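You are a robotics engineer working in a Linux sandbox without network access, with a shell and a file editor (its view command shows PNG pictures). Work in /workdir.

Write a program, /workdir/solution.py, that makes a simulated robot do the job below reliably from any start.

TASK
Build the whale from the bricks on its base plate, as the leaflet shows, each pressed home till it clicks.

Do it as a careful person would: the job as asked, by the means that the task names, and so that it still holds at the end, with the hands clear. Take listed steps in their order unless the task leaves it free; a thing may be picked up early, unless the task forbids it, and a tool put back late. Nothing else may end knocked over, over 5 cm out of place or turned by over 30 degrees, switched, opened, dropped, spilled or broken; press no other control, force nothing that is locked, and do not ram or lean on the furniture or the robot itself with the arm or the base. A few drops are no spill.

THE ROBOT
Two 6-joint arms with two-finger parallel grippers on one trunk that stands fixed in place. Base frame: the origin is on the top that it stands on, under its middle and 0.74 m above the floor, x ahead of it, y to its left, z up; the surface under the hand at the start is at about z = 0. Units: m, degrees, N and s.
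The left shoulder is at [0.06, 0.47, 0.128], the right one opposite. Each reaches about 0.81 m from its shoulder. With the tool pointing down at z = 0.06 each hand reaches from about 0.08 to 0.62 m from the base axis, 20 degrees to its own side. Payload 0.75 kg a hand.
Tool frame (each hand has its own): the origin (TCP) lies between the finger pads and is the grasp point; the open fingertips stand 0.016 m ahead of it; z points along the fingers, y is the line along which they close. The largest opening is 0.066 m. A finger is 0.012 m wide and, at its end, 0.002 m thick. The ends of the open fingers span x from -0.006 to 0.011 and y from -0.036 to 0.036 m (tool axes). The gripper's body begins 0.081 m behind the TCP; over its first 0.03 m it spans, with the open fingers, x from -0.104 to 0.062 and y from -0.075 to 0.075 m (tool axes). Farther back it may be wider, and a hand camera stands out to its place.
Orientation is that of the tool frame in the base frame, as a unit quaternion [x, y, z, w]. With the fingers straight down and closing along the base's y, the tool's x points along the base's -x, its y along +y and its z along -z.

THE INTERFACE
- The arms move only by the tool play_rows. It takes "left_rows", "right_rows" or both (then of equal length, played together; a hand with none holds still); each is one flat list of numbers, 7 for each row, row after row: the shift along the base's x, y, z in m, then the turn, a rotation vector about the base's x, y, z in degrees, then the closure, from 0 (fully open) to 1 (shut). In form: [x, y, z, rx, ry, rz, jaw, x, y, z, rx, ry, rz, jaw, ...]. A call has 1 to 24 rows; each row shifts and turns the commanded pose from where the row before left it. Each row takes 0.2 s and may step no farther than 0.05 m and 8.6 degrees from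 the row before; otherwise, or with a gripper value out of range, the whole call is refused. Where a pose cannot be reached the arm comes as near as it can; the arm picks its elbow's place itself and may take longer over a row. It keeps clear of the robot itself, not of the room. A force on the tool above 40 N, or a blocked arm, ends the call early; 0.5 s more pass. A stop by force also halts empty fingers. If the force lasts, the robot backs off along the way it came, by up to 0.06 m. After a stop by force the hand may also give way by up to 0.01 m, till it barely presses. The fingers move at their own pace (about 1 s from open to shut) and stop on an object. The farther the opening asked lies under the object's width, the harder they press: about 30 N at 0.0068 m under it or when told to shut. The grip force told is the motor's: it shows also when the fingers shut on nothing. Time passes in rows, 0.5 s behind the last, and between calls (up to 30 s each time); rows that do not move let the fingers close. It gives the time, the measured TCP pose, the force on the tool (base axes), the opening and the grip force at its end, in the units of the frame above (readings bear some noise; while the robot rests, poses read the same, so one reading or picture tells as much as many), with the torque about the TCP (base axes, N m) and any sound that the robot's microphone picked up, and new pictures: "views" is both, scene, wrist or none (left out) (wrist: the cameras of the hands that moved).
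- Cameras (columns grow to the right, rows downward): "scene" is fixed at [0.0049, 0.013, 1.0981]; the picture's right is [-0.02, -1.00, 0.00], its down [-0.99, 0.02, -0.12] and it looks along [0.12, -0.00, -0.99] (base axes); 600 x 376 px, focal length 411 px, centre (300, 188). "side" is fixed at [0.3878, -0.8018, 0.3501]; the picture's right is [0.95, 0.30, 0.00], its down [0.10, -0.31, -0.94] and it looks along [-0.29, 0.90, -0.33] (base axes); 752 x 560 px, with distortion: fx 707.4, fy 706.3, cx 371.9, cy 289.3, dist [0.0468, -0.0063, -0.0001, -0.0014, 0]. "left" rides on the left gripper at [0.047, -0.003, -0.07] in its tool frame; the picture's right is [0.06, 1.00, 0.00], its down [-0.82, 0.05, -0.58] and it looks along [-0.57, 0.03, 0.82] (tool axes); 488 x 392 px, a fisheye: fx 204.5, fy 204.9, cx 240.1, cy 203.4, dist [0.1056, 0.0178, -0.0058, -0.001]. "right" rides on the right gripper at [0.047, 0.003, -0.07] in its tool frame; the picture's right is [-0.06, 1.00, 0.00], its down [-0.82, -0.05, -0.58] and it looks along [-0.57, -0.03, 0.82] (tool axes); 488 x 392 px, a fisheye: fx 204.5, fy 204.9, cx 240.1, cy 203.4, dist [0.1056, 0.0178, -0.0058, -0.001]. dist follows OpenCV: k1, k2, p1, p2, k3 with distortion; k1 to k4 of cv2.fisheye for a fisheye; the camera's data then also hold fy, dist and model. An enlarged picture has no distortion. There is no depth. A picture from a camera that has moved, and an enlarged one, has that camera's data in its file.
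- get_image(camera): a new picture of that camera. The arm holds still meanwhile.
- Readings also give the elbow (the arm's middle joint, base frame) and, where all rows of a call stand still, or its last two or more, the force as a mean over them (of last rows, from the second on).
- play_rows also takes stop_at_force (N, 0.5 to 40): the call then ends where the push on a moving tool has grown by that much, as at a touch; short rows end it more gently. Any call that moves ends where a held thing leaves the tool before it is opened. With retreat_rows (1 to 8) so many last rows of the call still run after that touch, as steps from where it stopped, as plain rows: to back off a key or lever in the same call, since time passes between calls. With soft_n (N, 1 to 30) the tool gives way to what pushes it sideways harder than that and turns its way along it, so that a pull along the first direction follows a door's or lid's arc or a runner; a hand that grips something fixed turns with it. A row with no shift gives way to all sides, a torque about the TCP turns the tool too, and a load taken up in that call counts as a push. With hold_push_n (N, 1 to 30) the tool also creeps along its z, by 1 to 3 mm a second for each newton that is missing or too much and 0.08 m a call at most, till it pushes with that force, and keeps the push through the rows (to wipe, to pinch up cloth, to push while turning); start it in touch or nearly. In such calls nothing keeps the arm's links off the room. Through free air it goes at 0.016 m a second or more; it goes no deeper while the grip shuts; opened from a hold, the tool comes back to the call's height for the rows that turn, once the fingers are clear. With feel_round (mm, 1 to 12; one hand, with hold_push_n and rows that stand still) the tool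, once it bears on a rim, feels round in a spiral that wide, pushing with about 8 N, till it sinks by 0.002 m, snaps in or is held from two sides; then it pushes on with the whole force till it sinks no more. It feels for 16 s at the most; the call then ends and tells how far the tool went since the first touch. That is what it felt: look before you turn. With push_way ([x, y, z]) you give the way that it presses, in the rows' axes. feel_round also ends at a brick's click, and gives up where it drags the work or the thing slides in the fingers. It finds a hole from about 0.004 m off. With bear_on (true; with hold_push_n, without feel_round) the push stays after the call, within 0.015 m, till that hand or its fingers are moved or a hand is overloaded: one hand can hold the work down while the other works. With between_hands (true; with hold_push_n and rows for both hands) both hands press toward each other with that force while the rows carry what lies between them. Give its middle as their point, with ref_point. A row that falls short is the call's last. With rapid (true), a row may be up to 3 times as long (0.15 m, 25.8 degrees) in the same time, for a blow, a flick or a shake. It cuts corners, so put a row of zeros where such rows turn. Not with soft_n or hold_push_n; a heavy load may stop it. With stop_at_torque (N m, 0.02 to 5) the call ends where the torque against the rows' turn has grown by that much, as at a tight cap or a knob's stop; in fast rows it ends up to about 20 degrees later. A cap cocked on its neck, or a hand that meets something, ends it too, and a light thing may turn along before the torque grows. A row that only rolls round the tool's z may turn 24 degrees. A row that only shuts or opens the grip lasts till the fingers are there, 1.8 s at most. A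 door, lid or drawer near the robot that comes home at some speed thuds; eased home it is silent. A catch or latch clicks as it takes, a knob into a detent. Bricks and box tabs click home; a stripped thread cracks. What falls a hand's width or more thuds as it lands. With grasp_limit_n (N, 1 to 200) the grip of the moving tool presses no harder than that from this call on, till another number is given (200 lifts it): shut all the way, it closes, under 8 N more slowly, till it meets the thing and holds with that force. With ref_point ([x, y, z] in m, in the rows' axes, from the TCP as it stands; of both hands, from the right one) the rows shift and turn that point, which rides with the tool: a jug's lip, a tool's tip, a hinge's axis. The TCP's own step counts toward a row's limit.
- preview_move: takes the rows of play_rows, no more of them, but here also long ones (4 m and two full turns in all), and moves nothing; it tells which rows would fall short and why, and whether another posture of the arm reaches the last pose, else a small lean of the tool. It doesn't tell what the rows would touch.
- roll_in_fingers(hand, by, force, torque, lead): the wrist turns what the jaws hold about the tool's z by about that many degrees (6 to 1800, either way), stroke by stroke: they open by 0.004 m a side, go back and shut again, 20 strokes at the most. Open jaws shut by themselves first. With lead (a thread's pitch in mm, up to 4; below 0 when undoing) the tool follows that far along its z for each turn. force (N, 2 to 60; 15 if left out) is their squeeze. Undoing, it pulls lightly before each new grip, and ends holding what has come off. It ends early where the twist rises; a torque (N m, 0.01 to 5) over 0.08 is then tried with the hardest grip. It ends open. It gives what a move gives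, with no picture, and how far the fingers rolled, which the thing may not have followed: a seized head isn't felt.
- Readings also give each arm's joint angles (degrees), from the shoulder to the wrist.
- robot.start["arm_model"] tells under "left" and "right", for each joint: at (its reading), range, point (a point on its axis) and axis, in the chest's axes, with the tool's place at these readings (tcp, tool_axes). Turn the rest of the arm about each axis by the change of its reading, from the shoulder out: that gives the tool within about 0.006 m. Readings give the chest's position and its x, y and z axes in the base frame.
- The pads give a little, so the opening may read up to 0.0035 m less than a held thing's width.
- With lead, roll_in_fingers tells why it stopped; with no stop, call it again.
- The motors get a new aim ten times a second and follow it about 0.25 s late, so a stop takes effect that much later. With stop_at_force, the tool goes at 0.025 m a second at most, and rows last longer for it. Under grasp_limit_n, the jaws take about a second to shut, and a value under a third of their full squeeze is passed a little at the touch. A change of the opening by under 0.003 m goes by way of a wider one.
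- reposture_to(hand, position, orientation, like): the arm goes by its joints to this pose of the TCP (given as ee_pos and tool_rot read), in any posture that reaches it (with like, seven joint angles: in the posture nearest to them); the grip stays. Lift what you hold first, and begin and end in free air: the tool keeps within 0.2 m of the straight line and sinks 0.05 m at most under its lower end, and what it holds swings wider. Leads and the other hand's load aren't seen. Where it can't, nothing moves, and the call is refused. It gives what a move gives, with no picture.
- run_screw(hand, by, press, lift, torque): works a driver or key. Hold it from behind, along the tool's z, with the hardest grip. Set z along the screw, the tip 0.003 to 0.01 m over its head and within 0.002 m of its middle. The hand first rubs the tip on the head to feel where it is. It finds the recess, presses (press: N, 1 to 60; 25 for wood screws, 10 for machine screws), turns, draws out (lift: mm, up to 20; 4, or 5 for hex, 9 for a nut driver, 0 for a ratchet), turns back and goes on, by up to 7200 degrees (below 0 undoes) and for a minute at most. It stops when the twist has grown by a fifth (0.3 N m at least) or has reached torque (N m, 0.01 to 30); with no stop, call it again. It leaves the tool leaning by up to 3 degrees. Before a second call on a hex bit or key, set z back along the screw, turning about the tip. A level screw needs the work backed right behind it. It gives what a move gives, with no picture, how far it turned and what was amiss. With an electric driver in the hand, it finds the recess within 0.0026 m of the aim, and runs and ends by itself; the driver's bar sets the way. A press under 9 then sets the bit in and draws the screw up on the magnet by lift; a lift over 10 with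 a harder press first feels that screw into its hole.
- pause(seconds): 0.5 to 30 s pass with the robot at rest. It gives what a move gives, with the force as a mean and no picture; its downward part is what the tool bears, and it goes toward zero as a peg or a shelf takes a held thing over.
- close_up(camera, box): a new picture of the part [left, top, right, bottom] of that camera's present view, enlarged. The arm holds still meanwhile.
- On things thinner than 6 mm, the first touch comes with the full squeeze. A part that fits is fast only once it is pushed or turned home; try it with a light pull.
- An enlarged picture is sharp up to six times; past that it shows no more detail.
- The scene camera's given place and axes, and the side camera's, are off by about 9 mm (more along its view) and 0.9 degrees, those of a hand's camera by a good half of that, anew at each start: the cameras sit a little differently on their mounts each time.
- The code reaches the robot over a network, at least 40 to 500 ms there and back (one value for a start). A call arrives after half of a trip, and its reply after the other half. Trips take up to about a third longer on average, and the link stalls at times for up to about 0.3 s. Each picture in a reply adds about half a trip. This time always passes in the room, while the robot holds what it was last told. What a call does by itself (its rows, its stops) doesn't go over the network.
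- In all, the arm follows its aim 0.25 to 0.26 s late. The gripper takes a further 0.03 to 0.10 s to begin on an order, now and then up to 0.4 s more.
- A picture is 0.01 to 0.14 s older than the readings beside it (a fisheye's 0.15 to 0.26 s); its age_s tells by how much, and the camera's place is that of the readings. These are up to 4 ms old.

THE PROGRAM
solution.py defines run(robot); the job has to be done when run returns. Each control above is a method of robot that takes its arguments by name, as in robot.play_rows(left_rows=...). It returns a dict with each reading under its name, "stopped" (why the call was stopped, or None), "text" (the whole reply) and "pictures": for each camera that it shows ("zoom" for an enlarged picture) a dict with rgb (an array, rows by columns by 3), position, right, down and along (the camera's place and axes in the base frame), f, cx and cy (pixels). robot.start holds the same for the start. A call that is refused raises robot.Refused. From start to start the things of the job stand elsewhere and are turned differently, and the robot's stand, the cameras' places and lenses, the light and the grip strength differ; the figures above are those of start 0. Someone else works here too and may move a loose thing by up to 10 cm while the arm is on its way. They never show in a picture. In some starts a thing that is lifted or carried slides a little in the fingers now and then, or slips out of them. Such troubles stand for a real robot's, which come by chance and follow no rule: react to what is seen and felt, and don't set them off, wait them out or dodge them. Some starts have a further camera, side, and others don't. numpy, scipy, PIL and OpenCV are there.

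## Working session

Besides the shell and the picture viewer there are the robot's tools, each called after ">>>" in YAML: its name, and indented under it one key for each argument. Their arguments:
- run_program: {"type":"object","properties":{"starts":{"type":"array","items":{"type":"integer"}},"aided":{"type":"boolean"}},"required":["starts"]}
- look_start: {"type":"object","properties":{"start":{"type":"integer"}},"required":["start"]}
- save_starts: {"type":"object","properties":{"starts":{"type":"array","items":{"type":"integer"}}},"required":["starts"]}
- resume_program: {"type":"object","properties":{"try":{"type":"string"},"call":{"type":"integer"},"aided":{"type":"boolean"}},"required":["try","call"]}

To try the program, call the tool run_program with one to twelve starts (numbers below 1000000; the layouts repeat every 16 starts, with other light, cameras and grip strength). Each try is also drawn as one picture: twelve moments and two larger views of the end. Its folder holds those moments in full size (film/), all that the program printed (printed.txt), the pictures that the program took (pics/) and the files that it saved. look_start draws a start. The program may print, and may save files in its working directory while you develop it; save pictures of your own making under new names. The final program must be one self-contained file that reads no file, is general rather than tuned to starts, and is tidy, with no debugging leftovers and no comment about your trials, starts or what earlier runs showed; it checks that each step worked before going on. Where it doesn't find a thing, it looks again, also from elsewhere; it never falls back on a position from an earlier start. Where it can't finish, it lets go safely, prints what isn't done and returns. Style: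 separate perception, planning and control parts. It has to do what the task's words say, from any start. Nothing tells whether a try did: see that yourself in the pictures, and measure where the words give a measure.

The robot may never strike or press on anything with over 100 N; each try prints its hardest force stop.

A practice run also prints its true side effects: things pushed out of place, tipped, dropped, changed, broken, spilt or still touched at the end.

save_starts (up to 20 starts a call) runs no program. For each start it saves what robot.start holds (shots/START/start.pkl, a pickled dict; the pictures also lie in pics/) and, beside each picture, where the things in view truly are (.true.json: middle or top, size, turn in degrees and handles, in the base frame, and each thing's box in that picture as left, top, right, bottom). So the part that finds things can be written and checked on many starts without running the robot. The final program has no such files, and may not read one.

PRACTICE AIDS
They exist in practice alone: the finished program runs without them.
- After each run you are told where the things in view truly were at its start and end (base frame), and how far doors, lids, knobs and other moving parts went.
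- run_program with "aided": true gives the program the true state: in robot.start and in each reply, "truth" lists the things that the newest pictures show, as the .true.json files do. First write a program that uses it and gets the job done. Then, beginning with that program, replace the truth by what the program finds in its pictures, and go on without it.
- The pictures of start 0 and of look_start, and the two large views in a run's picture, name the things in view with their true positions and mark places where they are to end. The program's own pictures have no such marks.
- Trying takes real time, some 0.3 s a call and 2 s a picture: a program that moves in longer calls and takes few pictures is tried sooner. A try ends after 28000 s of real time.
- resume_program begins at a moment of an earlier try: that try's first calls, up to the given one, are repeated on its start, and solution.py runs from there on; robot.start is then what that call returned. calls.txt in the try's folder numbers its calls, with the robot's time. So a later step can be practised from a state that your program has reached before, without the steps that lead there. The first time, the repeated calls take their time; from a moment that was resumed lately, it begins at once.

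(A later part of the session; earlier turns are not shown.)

```bash
cd /workdir && cat src/b_fit.py src/c_hand.py
```

```text
# =============================================================================
# Perception: pictures and the fit of a known form to their edges
# =============================================================================

class Picture:
    """A picture with its camera. `frame` is the camera's pose (right, down, along) in the base frame."""

    def __init__(self, data):
        self.rgb = np.ascontiguousarray(data["rgb"])
        self.frame = pose(data["position"], Rotation.from_matrix(
            np.c_[data["right"], data["down"], data["along"]]).as_matrix())
        self.focal = np.array([data["f"], data.get("fy", data["f"])], float)
        self.centre = np.array([data["cx"], data["cy"]], float) - PIXEL_CENTRE
        self.size = np.array(self.rgb.shape[1::-1])
        self.model, self.dist = data.get("model"), data.get("dist")
        self._gradients = {}

    def project(self, points):
        """Pixels of points given in the camera's frame."""
        points = np.asarray(points, float)
        xy, z = points[..., :2], points[..., 2:]
        if self.model == "fisheye":
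            radius = np.maximum(np.linalg.norm(xy, axis=-1, keepdims=True), 1e-9)
            angle = np.minimum(np.arctan2(radius, z), 1.5)
            flat = xy / radius * angle * np.polyval([*self.dist[::-1], 1], angle ** 2)
        else:
            flat = xy / np.maximum(z, 1e-3)
            if self.model == "radial":
                square = np.minimum((flat ** 2).sum(-1, keepdims=True), 2)
                flat = flat * (1 + self.dist[0] * square + self.dist[1] * square ** 2)
        return flat * self.focal + self.centre

    def contains(self, pixels, border=2):
        return ((pixels >= border) & (pixels <= self.size - 1 - border)).all(-1)

    def gradients(self, blur):
        """Gradients along x and y of the three colours, on a scale where shade and light count alike."""
        if blur not in self._gradients:
            tone = np.log(cv2.GaussianBlur(self.rgb.astype(np.float32), (0, 0), blur) + 12)
            self._gradients[blur] = [cv2.Sobel(tone, cv2.CV_32F, *d, scale=blur / 8) for d in ((1, 0), (0, 1))]
        return self._gradients[blur]


PIXEL_CENTRE = 0.5
WEAK_EDGE = 0.025


def sample(image, pixels):
    pixels = np.asarray(pixels, np.float32)
    return cv2.remap(image, pixels[..., 0], pixels[..., 1], cv2.INTER_LINEAR, borderMode=cv2.BORDER_REPLICATE)


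class Fit:
    """Where a body lies in a camera's frame, and how well its edges bear that out."""

    def __init__(self, place, score=0.0, count=0, information=None, kind_scores=(0, 0, 0)):
        self.pose, self.score, self.count = place, score, count
        self.information, self.kind_scores = information, kind_scores
        self.rivalled = False


def visible_edges(picture, body, place, hidden, spacing):
    points, tangents, kinds = body.edges(inverse(place)[:3, 3], spacing)
    seen = apply(place, points)
    keep = picture.contains(picture.project(seen), 3)
    if hidden is not None:
        keep[keep] = ~hidden(seen[keep])
    return points[keep], tangents[keep], kinds[keep]


def edge_candidates(picture, pixels, normals, reach, blur):
    """Along each normal: the offsets of the picture's edges and how much each one counts."""
    steps = np.arange(-np.ceil(reach) - 1, np.ceil(reach) + 1.01, 0.5 if reach < 5 else 1.0)
    grid = pixels[:, None] + steps[:, None] * normals[:, None]
    gx, gy = (sample(g, grid) for g in picture.gradients(blur))
    nx, ny = normals[:, None, :1].astype(np.float32), normals[:, None, 1:].astype(np.float32)
    across = np.sqrt(((gx * nx + gy * ny) ** 2).sum(2))
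    along = np.sqrt(((gx * ny - gy * nx) ** 2).sum(2))
    left, middle, right = across[:, :-2], across[:, 1:-1], across[:, 2:]
    peak = (middle > left) & (middle >= right)
    shift = 0.5 * (left - right) / np.minimum(left + right - 2 * middle, -1e-9)
    clean = np.maximum(middle - 1.5 * along[:, 1:-1], 0)
    strength = np.where(peak, clean ** 2 / (clean ** 2 + WEAK_EDGE ** 2), 0)
    strength *= np.sqrt(middle / (across.max(1, keepdims=True) + 1e-9))
    return steps[1:-1] + np.clip(shift, -1, 1) * (steps[1] - steps[0]), strength


def fit_edges(picture, body, place, spread, hidden=None, prior=None, widths=(1.2, 0.6, 0.3, 0.15), spacing=1.2):
    """Pull the body's pose (camera frame) onto the picture's edges, searching ever narrower (widths in mm).

    `spread` is the 6x6 information of the prior pose; `hidden` tells which points other things cover.
    """
    prior = place if prior is None else prior
    scale = picture.focal[0] / np.linalg.norm(place[:3, 3]) * MM
    for width in widths:
        sigma = max(width * scale, 0.6)
        points, tangents, kinds = visible_edges(picture, body, place, hidden, spacing * MM)
        if len(points) < 20:
            return Fit(place)
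        seen = apply(place, points)
        pixels = picture.project(seen)
        normals = unit(picture.project(seen + 1e-4 * tangents @ place[:3, :3].T) - pixels) @ [[0, 1], [-1, 0]]
        offsets, strength = edge_candidates(picture, pixels, normals, 3 * sigma, 1.0 if sigma < 2.5 else 1.5)
        slope = np.stack([((picture.project(seen + 1e-5 * axis) - pixels) * normals).sum(1) / 1e-5
                          for axis in np.eye(3)], 1)
        jacobian = np.c_[slope, np.cross(seen - place[:3, 3], slope)]
        moved, away = np.zeros(6), difference(place, prior)
        for _ in range(10):
            miss = offsets - (jacobian @ moved)[:, None]
            match = strength * np.exp(-0.5 * (miss / sigma) ** 2)
            share = match / (match.sum(1, keepdims=True) + 0.25)
            weight = 1 / (2.0 * sigma) ** 2
            information = weight * (jacobian.T * share.sum(1)) @ jacobian
            moved += np.linalg.solve(information + spread,
                                     weight * jacobian.T @ (share * miss).sum(1) - spread @ (away + moved))
        place = nudged(place, moved)
    best = match.max(1)
    kind_scores = [best[kinds == k].mean() if (kinds == k).any() else 0.0 for k in range(3)]
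    return Fit(place, best.mean(), len(best), information, kind_scores)


def information_of(shift, turn, axes=np.eye(3)):
    """Information matrix of a pose known within `shift` and `turn` along and about the given axes."""
    out = np.zeros((6, 6))
    out[:3, :3] = (axes / np.broadcast_to(shift, 3) ** 2) @ axes.T
    out[3:, 3:] = (axes / np.broadcast_to(turn, 3) ** 2) @ axes.T
    return out


def direction_field(image):
    """Edge directions of a picture as a two-channel field, alike for either polarity."""
    tone = np.log(cv2.GaussianBlur(image.astype(np.float32), (0, 0), 0.8) + 12)
    gx, gy = (cv2.Sobel(tone, cv2.CV_32F, *d, scale=1 / 8) for d in ((1, 0), (0, 1)))
    xx, yy, xy = (gx * gx).sum(2), (gy * gy).sum(2), (gx * gy).sum(2)
    norm = xx + yy + (2 * WEAK_EDGE) ** 2
    return np.dstack([(xx - yy) / norm, 2 * xy / norm])


def search_edges(picture, body, place, level, reach, yaws, lifts=(0.0,), hidden=None, cell=0.6 * MM, keep=3):
    """Best poses of the body, slid up to `reach` in its plane, turned by `yaws` and raised by `lifts`.

    The picture is laid out on the plane `level` above the body's foot and matched with the body's edges.
    """
    eye = inverse(place)[:3, 3]
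    radius = 1.1 * np.linalg.norm(body.corners()[:, :2], axis=1).max() + 8 * MM
    inner, slide = int(radius / cell), int(reach / cell)
    axis = np.arange(-inner - slide, inner + slide + 1) * cell
    ground = apply(place, np.dstack([*np.meshgrid(axis, axis), np.full((len(axis),) * 2, level)]))
    pixels = picture.project(ground)
    scale = picture.focal[0] / np.linalg.norm(place[:3, 3]) * cell
    source = cv2.GaussianBlur(picture.rgb, (0, 0), 0.35 * scale) if scale > 1.5 else picture.rgb
    field = direction_field(sample(source, pixels))
    valid = picture.contains(pixels)
    if hidden is not None:
        coarse = ground[::3, ::3]
        covered = hidden(coarse.reshape(-1, 3)).reshape(coarse.shape[:2])
        valid &= ~np.repeat(np.repeat(covered, 3, 0), 3, 1)[:len(axis), :len(axis)]
    field = cv2.GaussianBlur(field * valid[..., None], (0, 0), 0.7)
    found = []
    for yaw in yaws:
        turn = flat_pose(0, 0, 0, yaw)
        points, tangents, _ = body.edges(apply(inverse(turn), eye), 1.5 * cell)
        for lift in lifts:
            raised = unit(eye) * lift
            a, b = (apply(turn, p) + raised - eye for p in (points, points + 1e-4 * tangents))
            a, b = (eye[:2] + v[:, :2] * (level - eye[2]) / v[:, 2:] for v in (a, b))
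            t = unit(b - a)
            index = np.clip(np.round(a / cell).astype(int) + inner, 0, 2 * inner)
            template = np.zeros((2 * inner + 1, 2 * inner + 1, 2), np.float32)
            np.add.at(template, (index[:, 1], index[:, 0]),
                      np.c_[t[:, 1] ** 2 - t[:, 0] ** 2, -2 * t[:, 0] * t[:, 1]] / len(a))
            scores = cv2.matchTemplate(field, template, cv2.TM_CCORR)
            for _ in range(min(keep, 2)):
                _, score, _, at = cv2.minMaxLoc(scores)
                shift = np.r_[(np.array(at) - slide) * cell, 0] * (1 - raised[2] / (eye[2] - level))
                found.append((score, place @ pose(shift + raised) @ turn))
                cv2.circle(scores, at, int(4 * MM / cell), -1.0, -1)
    found.sort(key=lambda item: -item[0])
    return found[:keep]


# =============================================================================
# Perception: the robot's own fingers, and where its hands truly are
# =============================================================================

OPEN_WIDTH = 66 * MM
TIP_AHEAD = 16 * MM
TIP_HALF = 4.9 * MM
TIP_THICK = 1.8 * MM
TAPER_FAR, TAPER_NEAR, TAPER_IN, TAPER_OUT = 0.363, 0.2, 0.102, 0.445


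class Fingers:
    """The two tapered fingers at one opening. Origin: between their tips; axes: the tool's."""

    def __init__(self, opening):
        self.gap = opening / 2

    def edges(self, eye, spacing):
        near, far = np.array([TIP_HALF, self.gap, 0]), np.array([-TIP_HALF, self.gap, 0])
        outer = near + (0, TIP_THICK, 0)
        lines = [(near, far), (far, far + 30 * MM * np.array([-TAPER_FAR, TAPER_IN, -1])),
                 (outer, outer + 20 * MM * np.array([TAPER_NEAR, TAPER_OUT, -1]))]
        lines += [(p * (1, -1, 1), q * (1, -1, 1)) for p, q in lines]
        share = np.linspace(0.1, 0.9, 24)[:, None]
        points = np.concatenate([p + share * (q - p) for p, q in lines])
        tangents = np.repeat([unit(q - p) for p, q in lines], len(share), 0)
        return points, tangents, np.zeros(len(points), int)

    def hides(self, eye, points, margin=0.5 * MM):
        planes = np.array([(0, 0, 1, 0), (0, -1, -TAPER_IN, -self.gap), (0, 1, TAPER_OUT, self.gap + TIP_THICK),
                           (-1, 0, TAPER_FAR, TIP_HALF), (1, 0, TAPER_NEAR, TIP_HALF)], float)
        return (convex_hides(planes, eye, points, margin)
                | convex_hides(planes * (1, -1, 1, 1), eye, points, margin))


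def cover(*things):
    """A test of which points (camera frame) are hidden by any of the (body, pose in camera frame, margin)."""
    def hidden(points):
        out = np.zeros(len(points), bool)
        for body, place, margin in things:
            back = inverse(place)
            out[~out] = body.hides(back[:3, 3], apply(back, points[~out]), margin)
        return out
    return hidden


def find_fingertips(pictures, expected):
    """Pose of the fingertips in a hand camera's frame, from (picture, opening) pairs, and the fit's score."""
    picture, opening = pictures[-1]
    points, tangents, _ = Fingers(opening).edges(None, None)
    starts = []
    for shift in itertools.product(np.arange(-16, 17, 1.0), np.arange(-16, 17, 1.0), (-10, -5, 0, 5, 10)):
        starts.append(np.array(shift) * MM)
    starts = np.array(starts)
    total = np.zeros(len(starts))
    for picture, opening in pictures:
        points, tangents, _ = (v[::3] for v in Fingers(opening).edges(None, None))
        seen = apply(expected, points)
        normals = unit(picture.project(seen + 1e-4 * tangents @ expected[:3, :3].T)
                       - picture.project(seen)) @ [[0, 1], [-1, 0]]
        pixels = picture.project(seen + starts[:, None])
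        gx, gy = (sample(g.sum(2), pixels) for g in picture.gradients(3.0))
        total += np.minimum(np.abs(gx * normals[:, 0] + gy * normals[:, 1]), 0.6).mean(1)
    place = pose(starts[total.argmax()]) @ expected
    loose = information_of(8 * MM, 0.4 * DEG)
    for widths in ((1.5, 0.8), (0.5, 0.3), (0.2,)):
        fits = [fit_edges(picture, Fingers(opening), place, loose, widths=widths) for picture, opening in pictures]
        fits = [f for f in fits if f.information is not None]
        turned = np.r_[np.zeros(3), difference(expected, place)[3:]]
        step = np.linalg.solve(loose + sum(f.information for f in fits),
                               loose @ turned + sum(f.information @ difference(f.pose, place) for f in fits))
        place = nudged(place, step)
    return place, np.mean([f.score for f in fits])


class Chain:
    """An arm's kinematics as the robot reports them; the end of the chain lies between the fingertips."""

    JOINTS = [0, 1, 3, 4, 5, 6]

    def __init__(self, start, side):
        model = start["arm_model"][side]
        chest = pose(start["chest position"], Rotation.from_matrix(np.array(start["chest axes"]).T).as_matrix())
        self.home = np.array(model["at"])[self.JOINTS] * DEG
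        self.limits = np.array(model["range"])[self.JOINTS] * DEG
        self.points = apply(chest, np.array(model["point"])[self.JOINTS])
        self.axes = unit(np.array(model["axis"])[self.JOINTS] @ chest[:3, :3].T)
        self.tool = chest @ pose(model["tcp"], Rotation.from_matrix(np.array(model["tool_axes"]).T).as_matrix())
        self.shoulder = self.points[1]

    def forward(self, joints):
        """The fingertips' pose and its Jacobian."""
        carried, axes, points = np.eye(4), [], []
        for axis, point, angle in zip(self.axes, self.points, joints - self.home):
            axes.append(carried[:3, :3] @ axis)
            points.append(apply(carried, point))
            turn = rot(axis * angle)
            carried = carried @ pose(point - turn @ point, turn)
        tips = carried @ self.tool @ TCP_TO_TIPS
        return tips, np.r_[np.cross(axes, tips[:3, 3] - points).T, np.transpose(axes)]

    def solve(self, target, joints):
        """Joint angles near the given ones that bring the fingertips to the target, and the distance left."""
        joints = np.array(joints, float)
        for _ in range(40):
            tips, jacobian = self.forward(joints)
            miss = difference(target, tips)
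            if np.abs(miss).max() < 1e-6:
                break
            step = np.linalg.solve(jacobian.T @ jacobian + 1e-5 * np.eye(6), jacobian.T @ miss)
            joints += step * min(1.0, 0.4 / np.abs(step).max())
        return joints, np.linalg.norm(miss[:3])


TCP_TO_TIPS = pose((0, 0, TIP_AHEAD))


class Calibration:
    """Offsets of an arm's joint readings, learnt from its camera's looks at things that lie flat.

    Such looks tell nothing of the first joint, which turns the whole arm; its offset is left as it is set.
    """

    OFFSET_SPREAD = np.array([0.7, 0.7, 1.0, 3.0, 3.0, 3.0]) * DEG
    LOOK_SPREAD = np.array([1 * MM, 1 * MM, 1.5 * MM, 0.5 * DEG, 0.5 * DEG, 0.7 * DEG])

    def __init__(self, chain):
        self.chain = chain
        self.offsets = np.zeros(6)
        self.tracks = {}

    def add(self, track, joints, seen, floor=None):
        """A thing was seen at `seen` from the fingertips; looks of one track show it at one place."""
        self.tracks.setdefault(track, []).append((joints, seen, floor))
        for _ in range(2):
            self._improve()

    def _improve(self):
        normal = np.diag(self.OFFSET_SPREAD ** -2)
        pull = -normal @ (self.offsets * (0, 1, 1, 1, 1, 1))
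        for looks in list(self.tracks.values())[-30:]:
            rows, misses, anchor = [], [], None
            for joints, seen, floor in looks[-4:]:
                tips, jacobian = self.chain.forward(joints + self.offsets)
                thing = tips @ seen
                if anchor is None:
                    anchor = flat_pose(*thing[:2, 3], thing[2, 3] if floor is None else floor, yaw_of(thing))
                jacobian[:3] += np.cross(jacobian[3:].T, thing[:3, 3] - tips[:3, 3]).T
                free = np.eye(6)[:, [0, 1, 5] if floor is not None else [0, 1, 2, 5]]
                miss = difference(anchor, thing)
                miss[5] = wrap(miss[5], np.pi / 2)
                weight = 1 / self.LOOK_SPREAD
                rows.append((jacobian * weight[:, None], free * weight[:, None]))
                misses.append(miss * weight)
            width = min(free.shape[1] for _, free in rows)
            if any(free.shape[1] != width for _, free in rows):
                continue
            jacobian, free = (np.concatenate(x) for x in zip(*rows))
            keep = np.eye(len(free)) - free @ np.linalg.pinv(free)
            jacobian, miss = keep @ jacobian, keep @ np.concatenate(misses)
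            trust = 1 / (1 + (miss / 3) ** 2) if len(self.tracks) > 2 else np.ones(len(miss))
            normal += (jacobian.T * trust) @ jacobian
            pull += (jacobian.T * trust) @ miss
        self.offsets = self.offsets + np.linalg.solve(normal, pull)
```

```bash
cd /workdir && cat t11.py && cat t36.py && cat t37.py && cat t34.py && cat dev.py && ls
```

```text
from dev import *
import json
def truth_table(k):
    T=[]
    files=[pickle.load(open(f,'rb')) for f in glob.glob(f'runs/017_start{k+16}/log.pkl')]
    things=[t for L in files for t in L['truth']+L['start']['truth']]
    for f in glob.glob(f'shots/{k}/pics/*.true.json'): things+=json.load(open(f))['things']
    for t in things:
        if all(np.hypot(*(np.array(t['centre'][:2])-u['centre'][:2]))>.01 or t['name']!=u['name'] for u in T): T.append(t)
    S=pickle.load(open(f'shots/{k}/start.pkl','rb'))
    tb=Table()
    b=[t for t in T if 'board' in t['name']]
    tb.board=flat_pose(*b[0]['centre'][:2],0,b[0]['yaw']*DEG) if b else upright(find_board(Picture(S['pictures']['scene']))[0],0)
    for t in T:
        if 'base' in t['name']: tb.base=flat_pose(*t['centre'][:2],.008,t['yaw']*DEG)
        elif any(w in t['name'] for w in ('brick','plate')): tb.note(kind_of(t['name']),flat_pose(*t['centre'][:2],t['foot_top_z'][0],t['yaw']*DEG))
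    return tb,[Reach(Chain(S,s)) for s in ('left','right')]
if __name__=='__main__':
  for k in range(16):
    tb,R=truth_table(k);t0=time.time();opts=[]
    for _ in range(2):
        tb.base=tb.base@flat_pose(0,0,0,np.pi);P=Planner(tb,R);opts.append((sum(min(P.best_seater(s)[0],20) for s in LEAFLET),tb.base))
    tb.base=min(opts,key=lambda o:o[0])[1];o='%2d n%d %.1f:'%(k,len(tb.loose),min(o[0] for o in opts))
    sh=Planner(tb,R).better_place_for_base(LEAFLET,.03)
    if sh is not None: o+=str(sh*1e3);tb.base=pose(sh)@tb.base
    o+='%.1f'%max(Planner(tb,R).best_seater(s)[0] for s in LEAFLET)
    for s in LEAFLET:
        P=Planner(tb,R);c=[p for p in tb.loose if p.kind is s.kind]
        if not c: o+=' none';tb.built.append(s);continue
        p=c[0];pl=P.fetching(s,p,R,1.3,.002)
        if pl is None: o+=' [BLOCKED %s]'%s.kind.name
        else:
            room=pl[1].fit_in(tb.standing(p.pose),low_obstacles(tb,R,p))
            o+=' %s%s%s'%('LR'[R.index(pl[0])],'' if pl[2] else '>' if pl[1].plain else '>!','' if room>.005 else '(%.1f)'%(room*1e3))
            tb.forget(p)
            if not pl[2]:
                P=Planner(tb,R);f=P.free_spot(s,pl[1].tips,pl[0],P.best_seater(s)[1],p.pose[:3,3])
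                if f is None: o+='NOSPOT'
        tb.forget(p);tb.built.append(s)
    print(o,'t%.0f'%(time.time()-t0))
from dev import *
import sys,re
out=[]
for r in sorted(glob.glob('runs/025_*'))[int(sys.argv[1])::2]:
    S=load_shots(r);L=open(r+'/log.txt').read().split('\n')
    ref=None;step=None;fing=None;pressed=False
    for i,l in enumerate(L):
        if '==== STEP' in l: step=int(l.split()[3]);ref=None
        if re.search(r'press [1-9]\d',l): pressed=True
        m=re.search(r'#(\d+) (\w+)',l)
        if not m or int(m[1]) not in S: continue
        s=S[int(m[1])]
        if m[2]=='scan': fing=s['extra']['covers'][0][1]
        if m[2]!='held': continue
        kind=LEAFLET[step].kind;it=s['items'];tags=[x[0] for x in it]
        if 'seat' not in tags:
            ref=it[0][2];refscore=it[0][3];pressed=False;prev=ref;n=0;continue
        n+=1
        if n>4: continue
        p=pic_of(s);whale=it[tags.index('seat')]
        h0=cover((Fingers(0.0305),fing,0.7*MM));h1=cover((Fingers(0.0305),fing,0.7*MM),(body_of(whale[1]),whale[2],-0.5*MM))
        fr=fit_edges(p,kind.body,ref,information_of(8*MM,5*DEG),h1)
        ti=fit_edges(p,kind.body,ref,information_of(0.5*MM,0.8*DEG),h1,widths=(0.6,0.3,0.15))
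        d=lambda T:(lambda v:np.r_[v[:3]/MM,v[3:]/DEG])(difference(inverse(fing)@T,inverse(fing)@ref))
        out.append((r[-2:],int(m[1]),step,pressed,refscore,it[0][3],d(it[0][2]),fr.score,d(fr.pose),ti.score,d(ti.pose)))
pickle.dump(out,open('t36_%s.pkl'%sys.argv[1],'wb'))
import re,glob,sys,numpy as np
np.set_printoptions(linewidth=200,suppress=True,precision=2)
seqs=[]
for r in sorted(glob.glob('runs/%s_*'%sys.argv[1])):
    cur=[];hop=None;sure=False
    for l in open(r+'/log.txt'):
        if 'hover' in l or 'STEP' in l:
            if cur: seqs.append((r[-2:],step,cur))
            cur=[];sure=False
        if 'STEP' in l: step=l.split()[3]
        if 'SURE' in l: sure=True
        if 'hop way' in l and not sure: hop=l
        m=re.search(r'lies \((\S+) (\S+) (\S+) \| (\S+) (\S+) (\S+)\) aside (\S+)',l)
        if m and hop: cur.append([float(x) for x in m.groups()]);hop=None
for k in range(5):
    P=np.array([(s[k][:2],s[k+1][:2]) for _,_,s in seqs if len(s)>k+1]);a=P[:,0].ravel();b=P[:,1].ravel()
    print(k,len(P),'slope %.2f rms %.2f -> %.2f resid %.2f'%(a@b/(a@a),a.std(),np.sqrt((b**2).mean()),(b-a*(a@b/(a@a))).std()))
print(np.bincount([len(s) for _,_,s in seqs]))
for r,st,s in seqs:
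    if len(s)>6: print(r,st,' '.join('%.1f,%.1f,%.1f/%.1f'%(e[0],e[1],e[2],e[5]) for e in s[:10]))
import re,glob,sys
# every hard press while the part is held: before / after
for r in sorted(glob.glob('runs/%s_*'%sys.argv[1])):
    L=open(r+'/log.txt').read().split('\n');step=None;last=None;out=[];hops=0;sure=False
    for i,l in enumerate(L):
        if '==== STEP' in l: step=l.split()[3];hops=0;sure=False
        if 'SURE' in l: sure=True
        if 'hover' in l: sure=False
        if 'hop way' in l: hops+=1
        m=re.search(r'lies \((\S+) (\S+) (\S+) \|.*aside (\S+)',l)
        if m: last=m.groups()
        m=re.search(r'press (\d+) F.*click (\w+)',l)
        if m and int(m[1])>2:
            nxt=next((re.search(r'lies \((\S+) (\S+) (\S+) \|.*aside (\S+)',x) for x in L[i:i+12] if 'lies' in x),None)
            out.append((step,('P' if sure else 'p')+m[1]+('!' if m[2]=='True' else '(%s/%s>%s/%s)'%(last[2],last[3][:3],nxt and nxt[3],nxt and nxt[4][:3])),hops));hops=0
    s='';prev=None
    for st,t,h in out:
        s+=(' |%s:'%st if st!=prev else '')+' h%d %s'%(h,t);prev=st
    print(r[-2:],s)
import glob,pickle,time,os
import numpy as np
np.set_printoptions(linewidth=220,suppress=True,precision=2)
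for f in sorted(glob.glob('/workdir/src/[a-z]_*.py')): exec(compile(open(f).read(),f,'exec'),globals())
def shape_of(n):
    if 'base' in n: return Shape(10,6,PLATE_H)
    h=PLATE_H if 'plate' in n else BRICK_H
    if 'round' in n: return Shape(2,2,h,'round')
    if 'slop' in n: return Shape(2,2,h,'slope')
    return Shape(6 if 'six' in n else 4 if 'four' in n else 3 if 'three' in n else 2,2,h)
def draw(pic,items,s=1,gamma=0.7):
    im=cv2.resize(((pic.rgb/255.)**gamma*255).astype(np.uint8),None,fx=s,fy=s,interpolation=cv2.INTER_CUBIC)
    for body,T,hid in items:
        P,_,k=visible_edges(pic,body,T,hid,1.2*MM)
        for p in (pic.project(apply(T,P))+.5)*s-.5: cv2.circle(im,tuple(np.round(p*16).astype(int)),8,(255,0,255),-1,cv2.LINE_AA,4)
    return im
def sheet(ims,cols,name='v/l.png',size=None):
    if size: ims=[cv2.resize(i,(size,size),interpolation=cv2.INTER_AREA) for i in ims]
    h=max(i.shape[0] for i in ims);w=max(i.shape[1] for i in ims)
    ims=[np.pad(i,((0,h-i.shape[0]),(0,w-i.shape[1]),(0,0))) for i in ims]
    while len(ims)%cols: ims.append(ims[0]*0)
    cv2.imwrite(name,np.vstack([np.hstack(ims[i:i+cols]) for i in range(0,len(ims),cols)])[:,:,::-1])
def last(n=1): return sorted(glob.glob('/workdir/runs/*'),key=os.path.getmtime)[-n]
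def mosaic(L):
    d=dict(L['scene']);z=4
    im=cv2.resize(d['rgb'],None,fx=z,fy=z,interpolation=cv2.INTER_CUBIC)
    for b,t in L['tiles']: im[b[1]*z:b[3]*z,b[0]*z:b[2]*z]=t['rgb']
    d.update(rgb=im,f=d['f']*z,cx=d['cx']*z,cy=d['cy']*z)
    return Picture(d)
def mosaic(L):
    d=dict(L['scene']);z=4
    im=cv2.resize(d['rgb'],None,fx=z,fy=z,interpolation=cv2.INTER_CUBIC)
    for b,t in L['tiles']:
        part=im[b[1]*z:b[3]*z,b[0]*z:b[2]*z]
        part[:]=np.clip(t['rgb']*(part.mean((0,1))/t['rgb'].mean((0,1))),0,255)
    d.update(rgb=im,f=d['f']*z,cx=d['cx']*z,cy=d['cy']*z)
    return Picture(d)
def kind_of(n):
    s=shape_of(n)
    for k in LOOSE_KINDS+[BASE_PLATE]:
        if (k.shape.columns,k.shape.height,k.shape.form)==(s.columns,s.height,s.form) and (k.name.split()[0]==n.split()[0] or 'base' in n): return k
def tints(g):
    im=np.zeros(g.visible.shape+(3,),np.uint8);im[g.bare]=(90,70,30)
    im[g.other]=255;im[g.green]=(0,200,0)
    return im.transpose(1,0,2)[::-1,::-1]
def load_shots(run):
    d=run if os.path.isdir(run) else glob.glob('/workdir/runs/'+run+'*')[0]
    return {s['n']:s for f in sorted(glob.glob(d+'/shots*.pkl')) for s in pickle.load(open(f,'rb'))}
def pic_of(s):
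    p=Picture(dict(rgb=cv2.imdecode(s['jpg'],1),position=s['frame'][:3,3],right=s['frame'][:3,0],down=s['frame'][:3,1],along=s['frame'][:3,2],f=s['focal'][0],fy=s['focal'][1],cx=s['centre'][0]+.5,cy=s['centre'][1]+.5,model=s['model'],dist=s['dist']))
    return p
def body_of(d): return Fingers(d) if isinstance(d,float) else Body([(Shape(*m[:4]),m[4]) for m in d])
def render(s,size=None,overlay=True):
    p=pic_of(s);im=draw(p,[(body_of(b),T,None) for _,b,T,_ in s['items']] if overlay else [])
    if size: im=cv2.resize(im,(size,size*im.shape[0]//im.shape[1]),interpolation=cv2.INTER_AREA)
    cv2.putText(im,'%d %s '%(s['n'],s['tag'])+' '.join('%.2f'%i[3] for i in s['items']),(3,14),0,.45,(255,255,0),1)
    return im
__pycache__
base0.py
build.sh
dev.py
e1.py
ed.py
exp1.py
exp1b.py
kin0.py
lg.sh
ov.py
ov0.py
ovp.py
pics
plot.py
runs
shots
solution.py
src
start0
t1.py
t10.py
t11.py
t12.py
t13.py
t14.py
t15.py
t16.py
t17.py
t18.py
t19.py
t2.py
t20.py
t21.py
t22.py
t23.py
t24.py
t25.py
t26.py
t27.py
t28.py
t29.py
t3.py
t30.py
t31.py
t32.py
t33.py
t34.py
t35.py
t36.py
t36_0.pkl
t36_1.pkl
t37.py
t4.py
t5.py
t6.py
t7.py
t8.py
t9.py
v
vs.py
```

```bash
cd /workdir; OMP_NUM_THREADS=1 python3 t34.py 025 | cut -c1-260 | head -40
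```

```text
48  |0: h3 p29! |1: h2 p24! |2: h1 p4(3.4/0.1>3.1/0.2) h1 P22! |3: h2 p24! |4: h1 p18! |5: h1 p29! |6: h3 p18! h1 P22! |7: h2 p18! |8: h3 p18! |9: h1 p18(3.4/1.1>3.4/1.1) h0 p33(3.4/1.1>3.5/1.2) h1 P22(3.0/0.9>0.3/0.6) h1 P28! |10: h1 p18(3.3/0.1>-0.3/0.5) h0 
49  |0: h1 p29! |1: h3 p24(3.8/0.1>0.7/0.0) h0 p33! |2: h1 p4(3.2/0.2>3.0/0.1) h1 P22! |3: h1 p24! |4: h1 p18(3.2/0.9>2.6/0.9) h0 p33(2.6/0.9>2.6/0.9) h1 P22! |5: h1 p29! |6: h3 p18(4.4/0.5>0.4/0.8) h0 p33(0.4/0.8>-0.2/0.3) h0 p33! |7: h1 p18(3.5/0.5>-1.3/2.1)
50  |0: h3 p29! |1: h1 p24! |2: h0 p4(3.9/0.2>4.0/0.4) h1 P22! |3: h2 p24! |4: h1 p18! |5: h2 p29! |6: h1 p18! h1 P22! |7: h1 p18! |8: h1 p18!
51  |0: h1 p29! |1: h1 p24! |2: h5 p4(3.6/0.2>3.7/0.4) h1 P22! |3: h1 p24! |4: h2 p18! |5: h2 p29! |6: h7 p18(3.5/0.6>-0.0/0.3) h0 p33! h1 P22! |7: h1 p18(3.4/0.2>0.2/0.5) h0 p33! |8: h1 p18! |9: h0 p18! |10: h1 p18! |11: h2 p18!
52  |0: h1 p29! |1: h1 p24! |2: h1 p4(3.1/0.2>2.9/0.1) h1 P22! |3: h3 p24! |4: h1 p18! |5: h1 p29! |6: h1 p18! |7: h1 p18(3.7/0.5>3.5/1.0) h0 p33! |8: h18 p18! |9: h1 p18! |10: h2 p18(3.9/0.5>-0.2/0.1) h0 p33! |11: h1 p18!
54  |0: h20 p29! |1: h1 p24! |2: h17 p4(3.2/0.1>3.0/0.0) h1 P22! |3: h1 p24! |4: h1 p18! |5: h2 p29! |6: h2 p18! |7: h5 p18! |8: h2 p18! |9: h2 p18(3.0/0.2>0.5/0.7) h0 p33! |10: h2 p18(3.7/0.4>0.6/0.7) h0 p33! |11: h2 p18!
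55  |0: h2 p29! |1: h3 p24! |2: h2 p4(3.2/0.1>2.6/0.1) h1 P22! |3: h1 p24! |4: h9 p18! |5: h1 p29! |6: h2 p18! |7: h1 p18(3.4/0.9>3.2/1.3) h0 p33(3.2/1.3>3.2/0.9) h1 P22! |8: h1 p18! |9: h2 p18(3.6/1.8>1.0/1.3) h0 p33! |10: h1 p18! |11: h0 p18!
56  |0: h2 p29! |1: h1 p24! |2: h2 p4(3.1/0.2>2.8/0.1) h1 P22! |3: h36 p24! |4: h2 p18! |5: h2 p29! |6: h1 p18! h1 P22! |7: h4 p18(2.8/0.4>-0.3/1.2) h0 p33! |8: h5 p18! |9: h7 p18(3.2/0.2>0.3/0.3) h0 p33! |10: h1 p18! |11: h2 p18!
57  |0: h5 p29! |1: h4 p24! |2: h1 p4(3.5/0.0>3.0/0.1) h1 P22!
59  |0: h2 p29! |1: h1 p24! |2: h1 p4(3.2/0.2>2.7/0.2) h1 P22!
60  |0: h2 p29! |1: h2 p24! |2: h1 p4(3.0/0.1>2.8/0.0) h1 P22! |3: h2 p24! |4: h1 p18! |5: h1 p29!
62  |0: h2 p29! |1: h15 p24(3.9/0.3>0.8/0.1) h0 p33! |2: h1 p4(3.7/0.3>3.7/0.3) h1 P22! |3: h2 p24(3.5/0.2>0.1/0.0) h0 p33! |4: h2 p18! |5: h12 p29! |6: h3 p18(3.5/0.5>-0.1/0.5) h0 p33! |7: h3 p18(3.0/0.2>-0.0/0.4) h0 p33! |8: h1 p18! |9: h2 p18(3.2/0.6>0.2/0.
```

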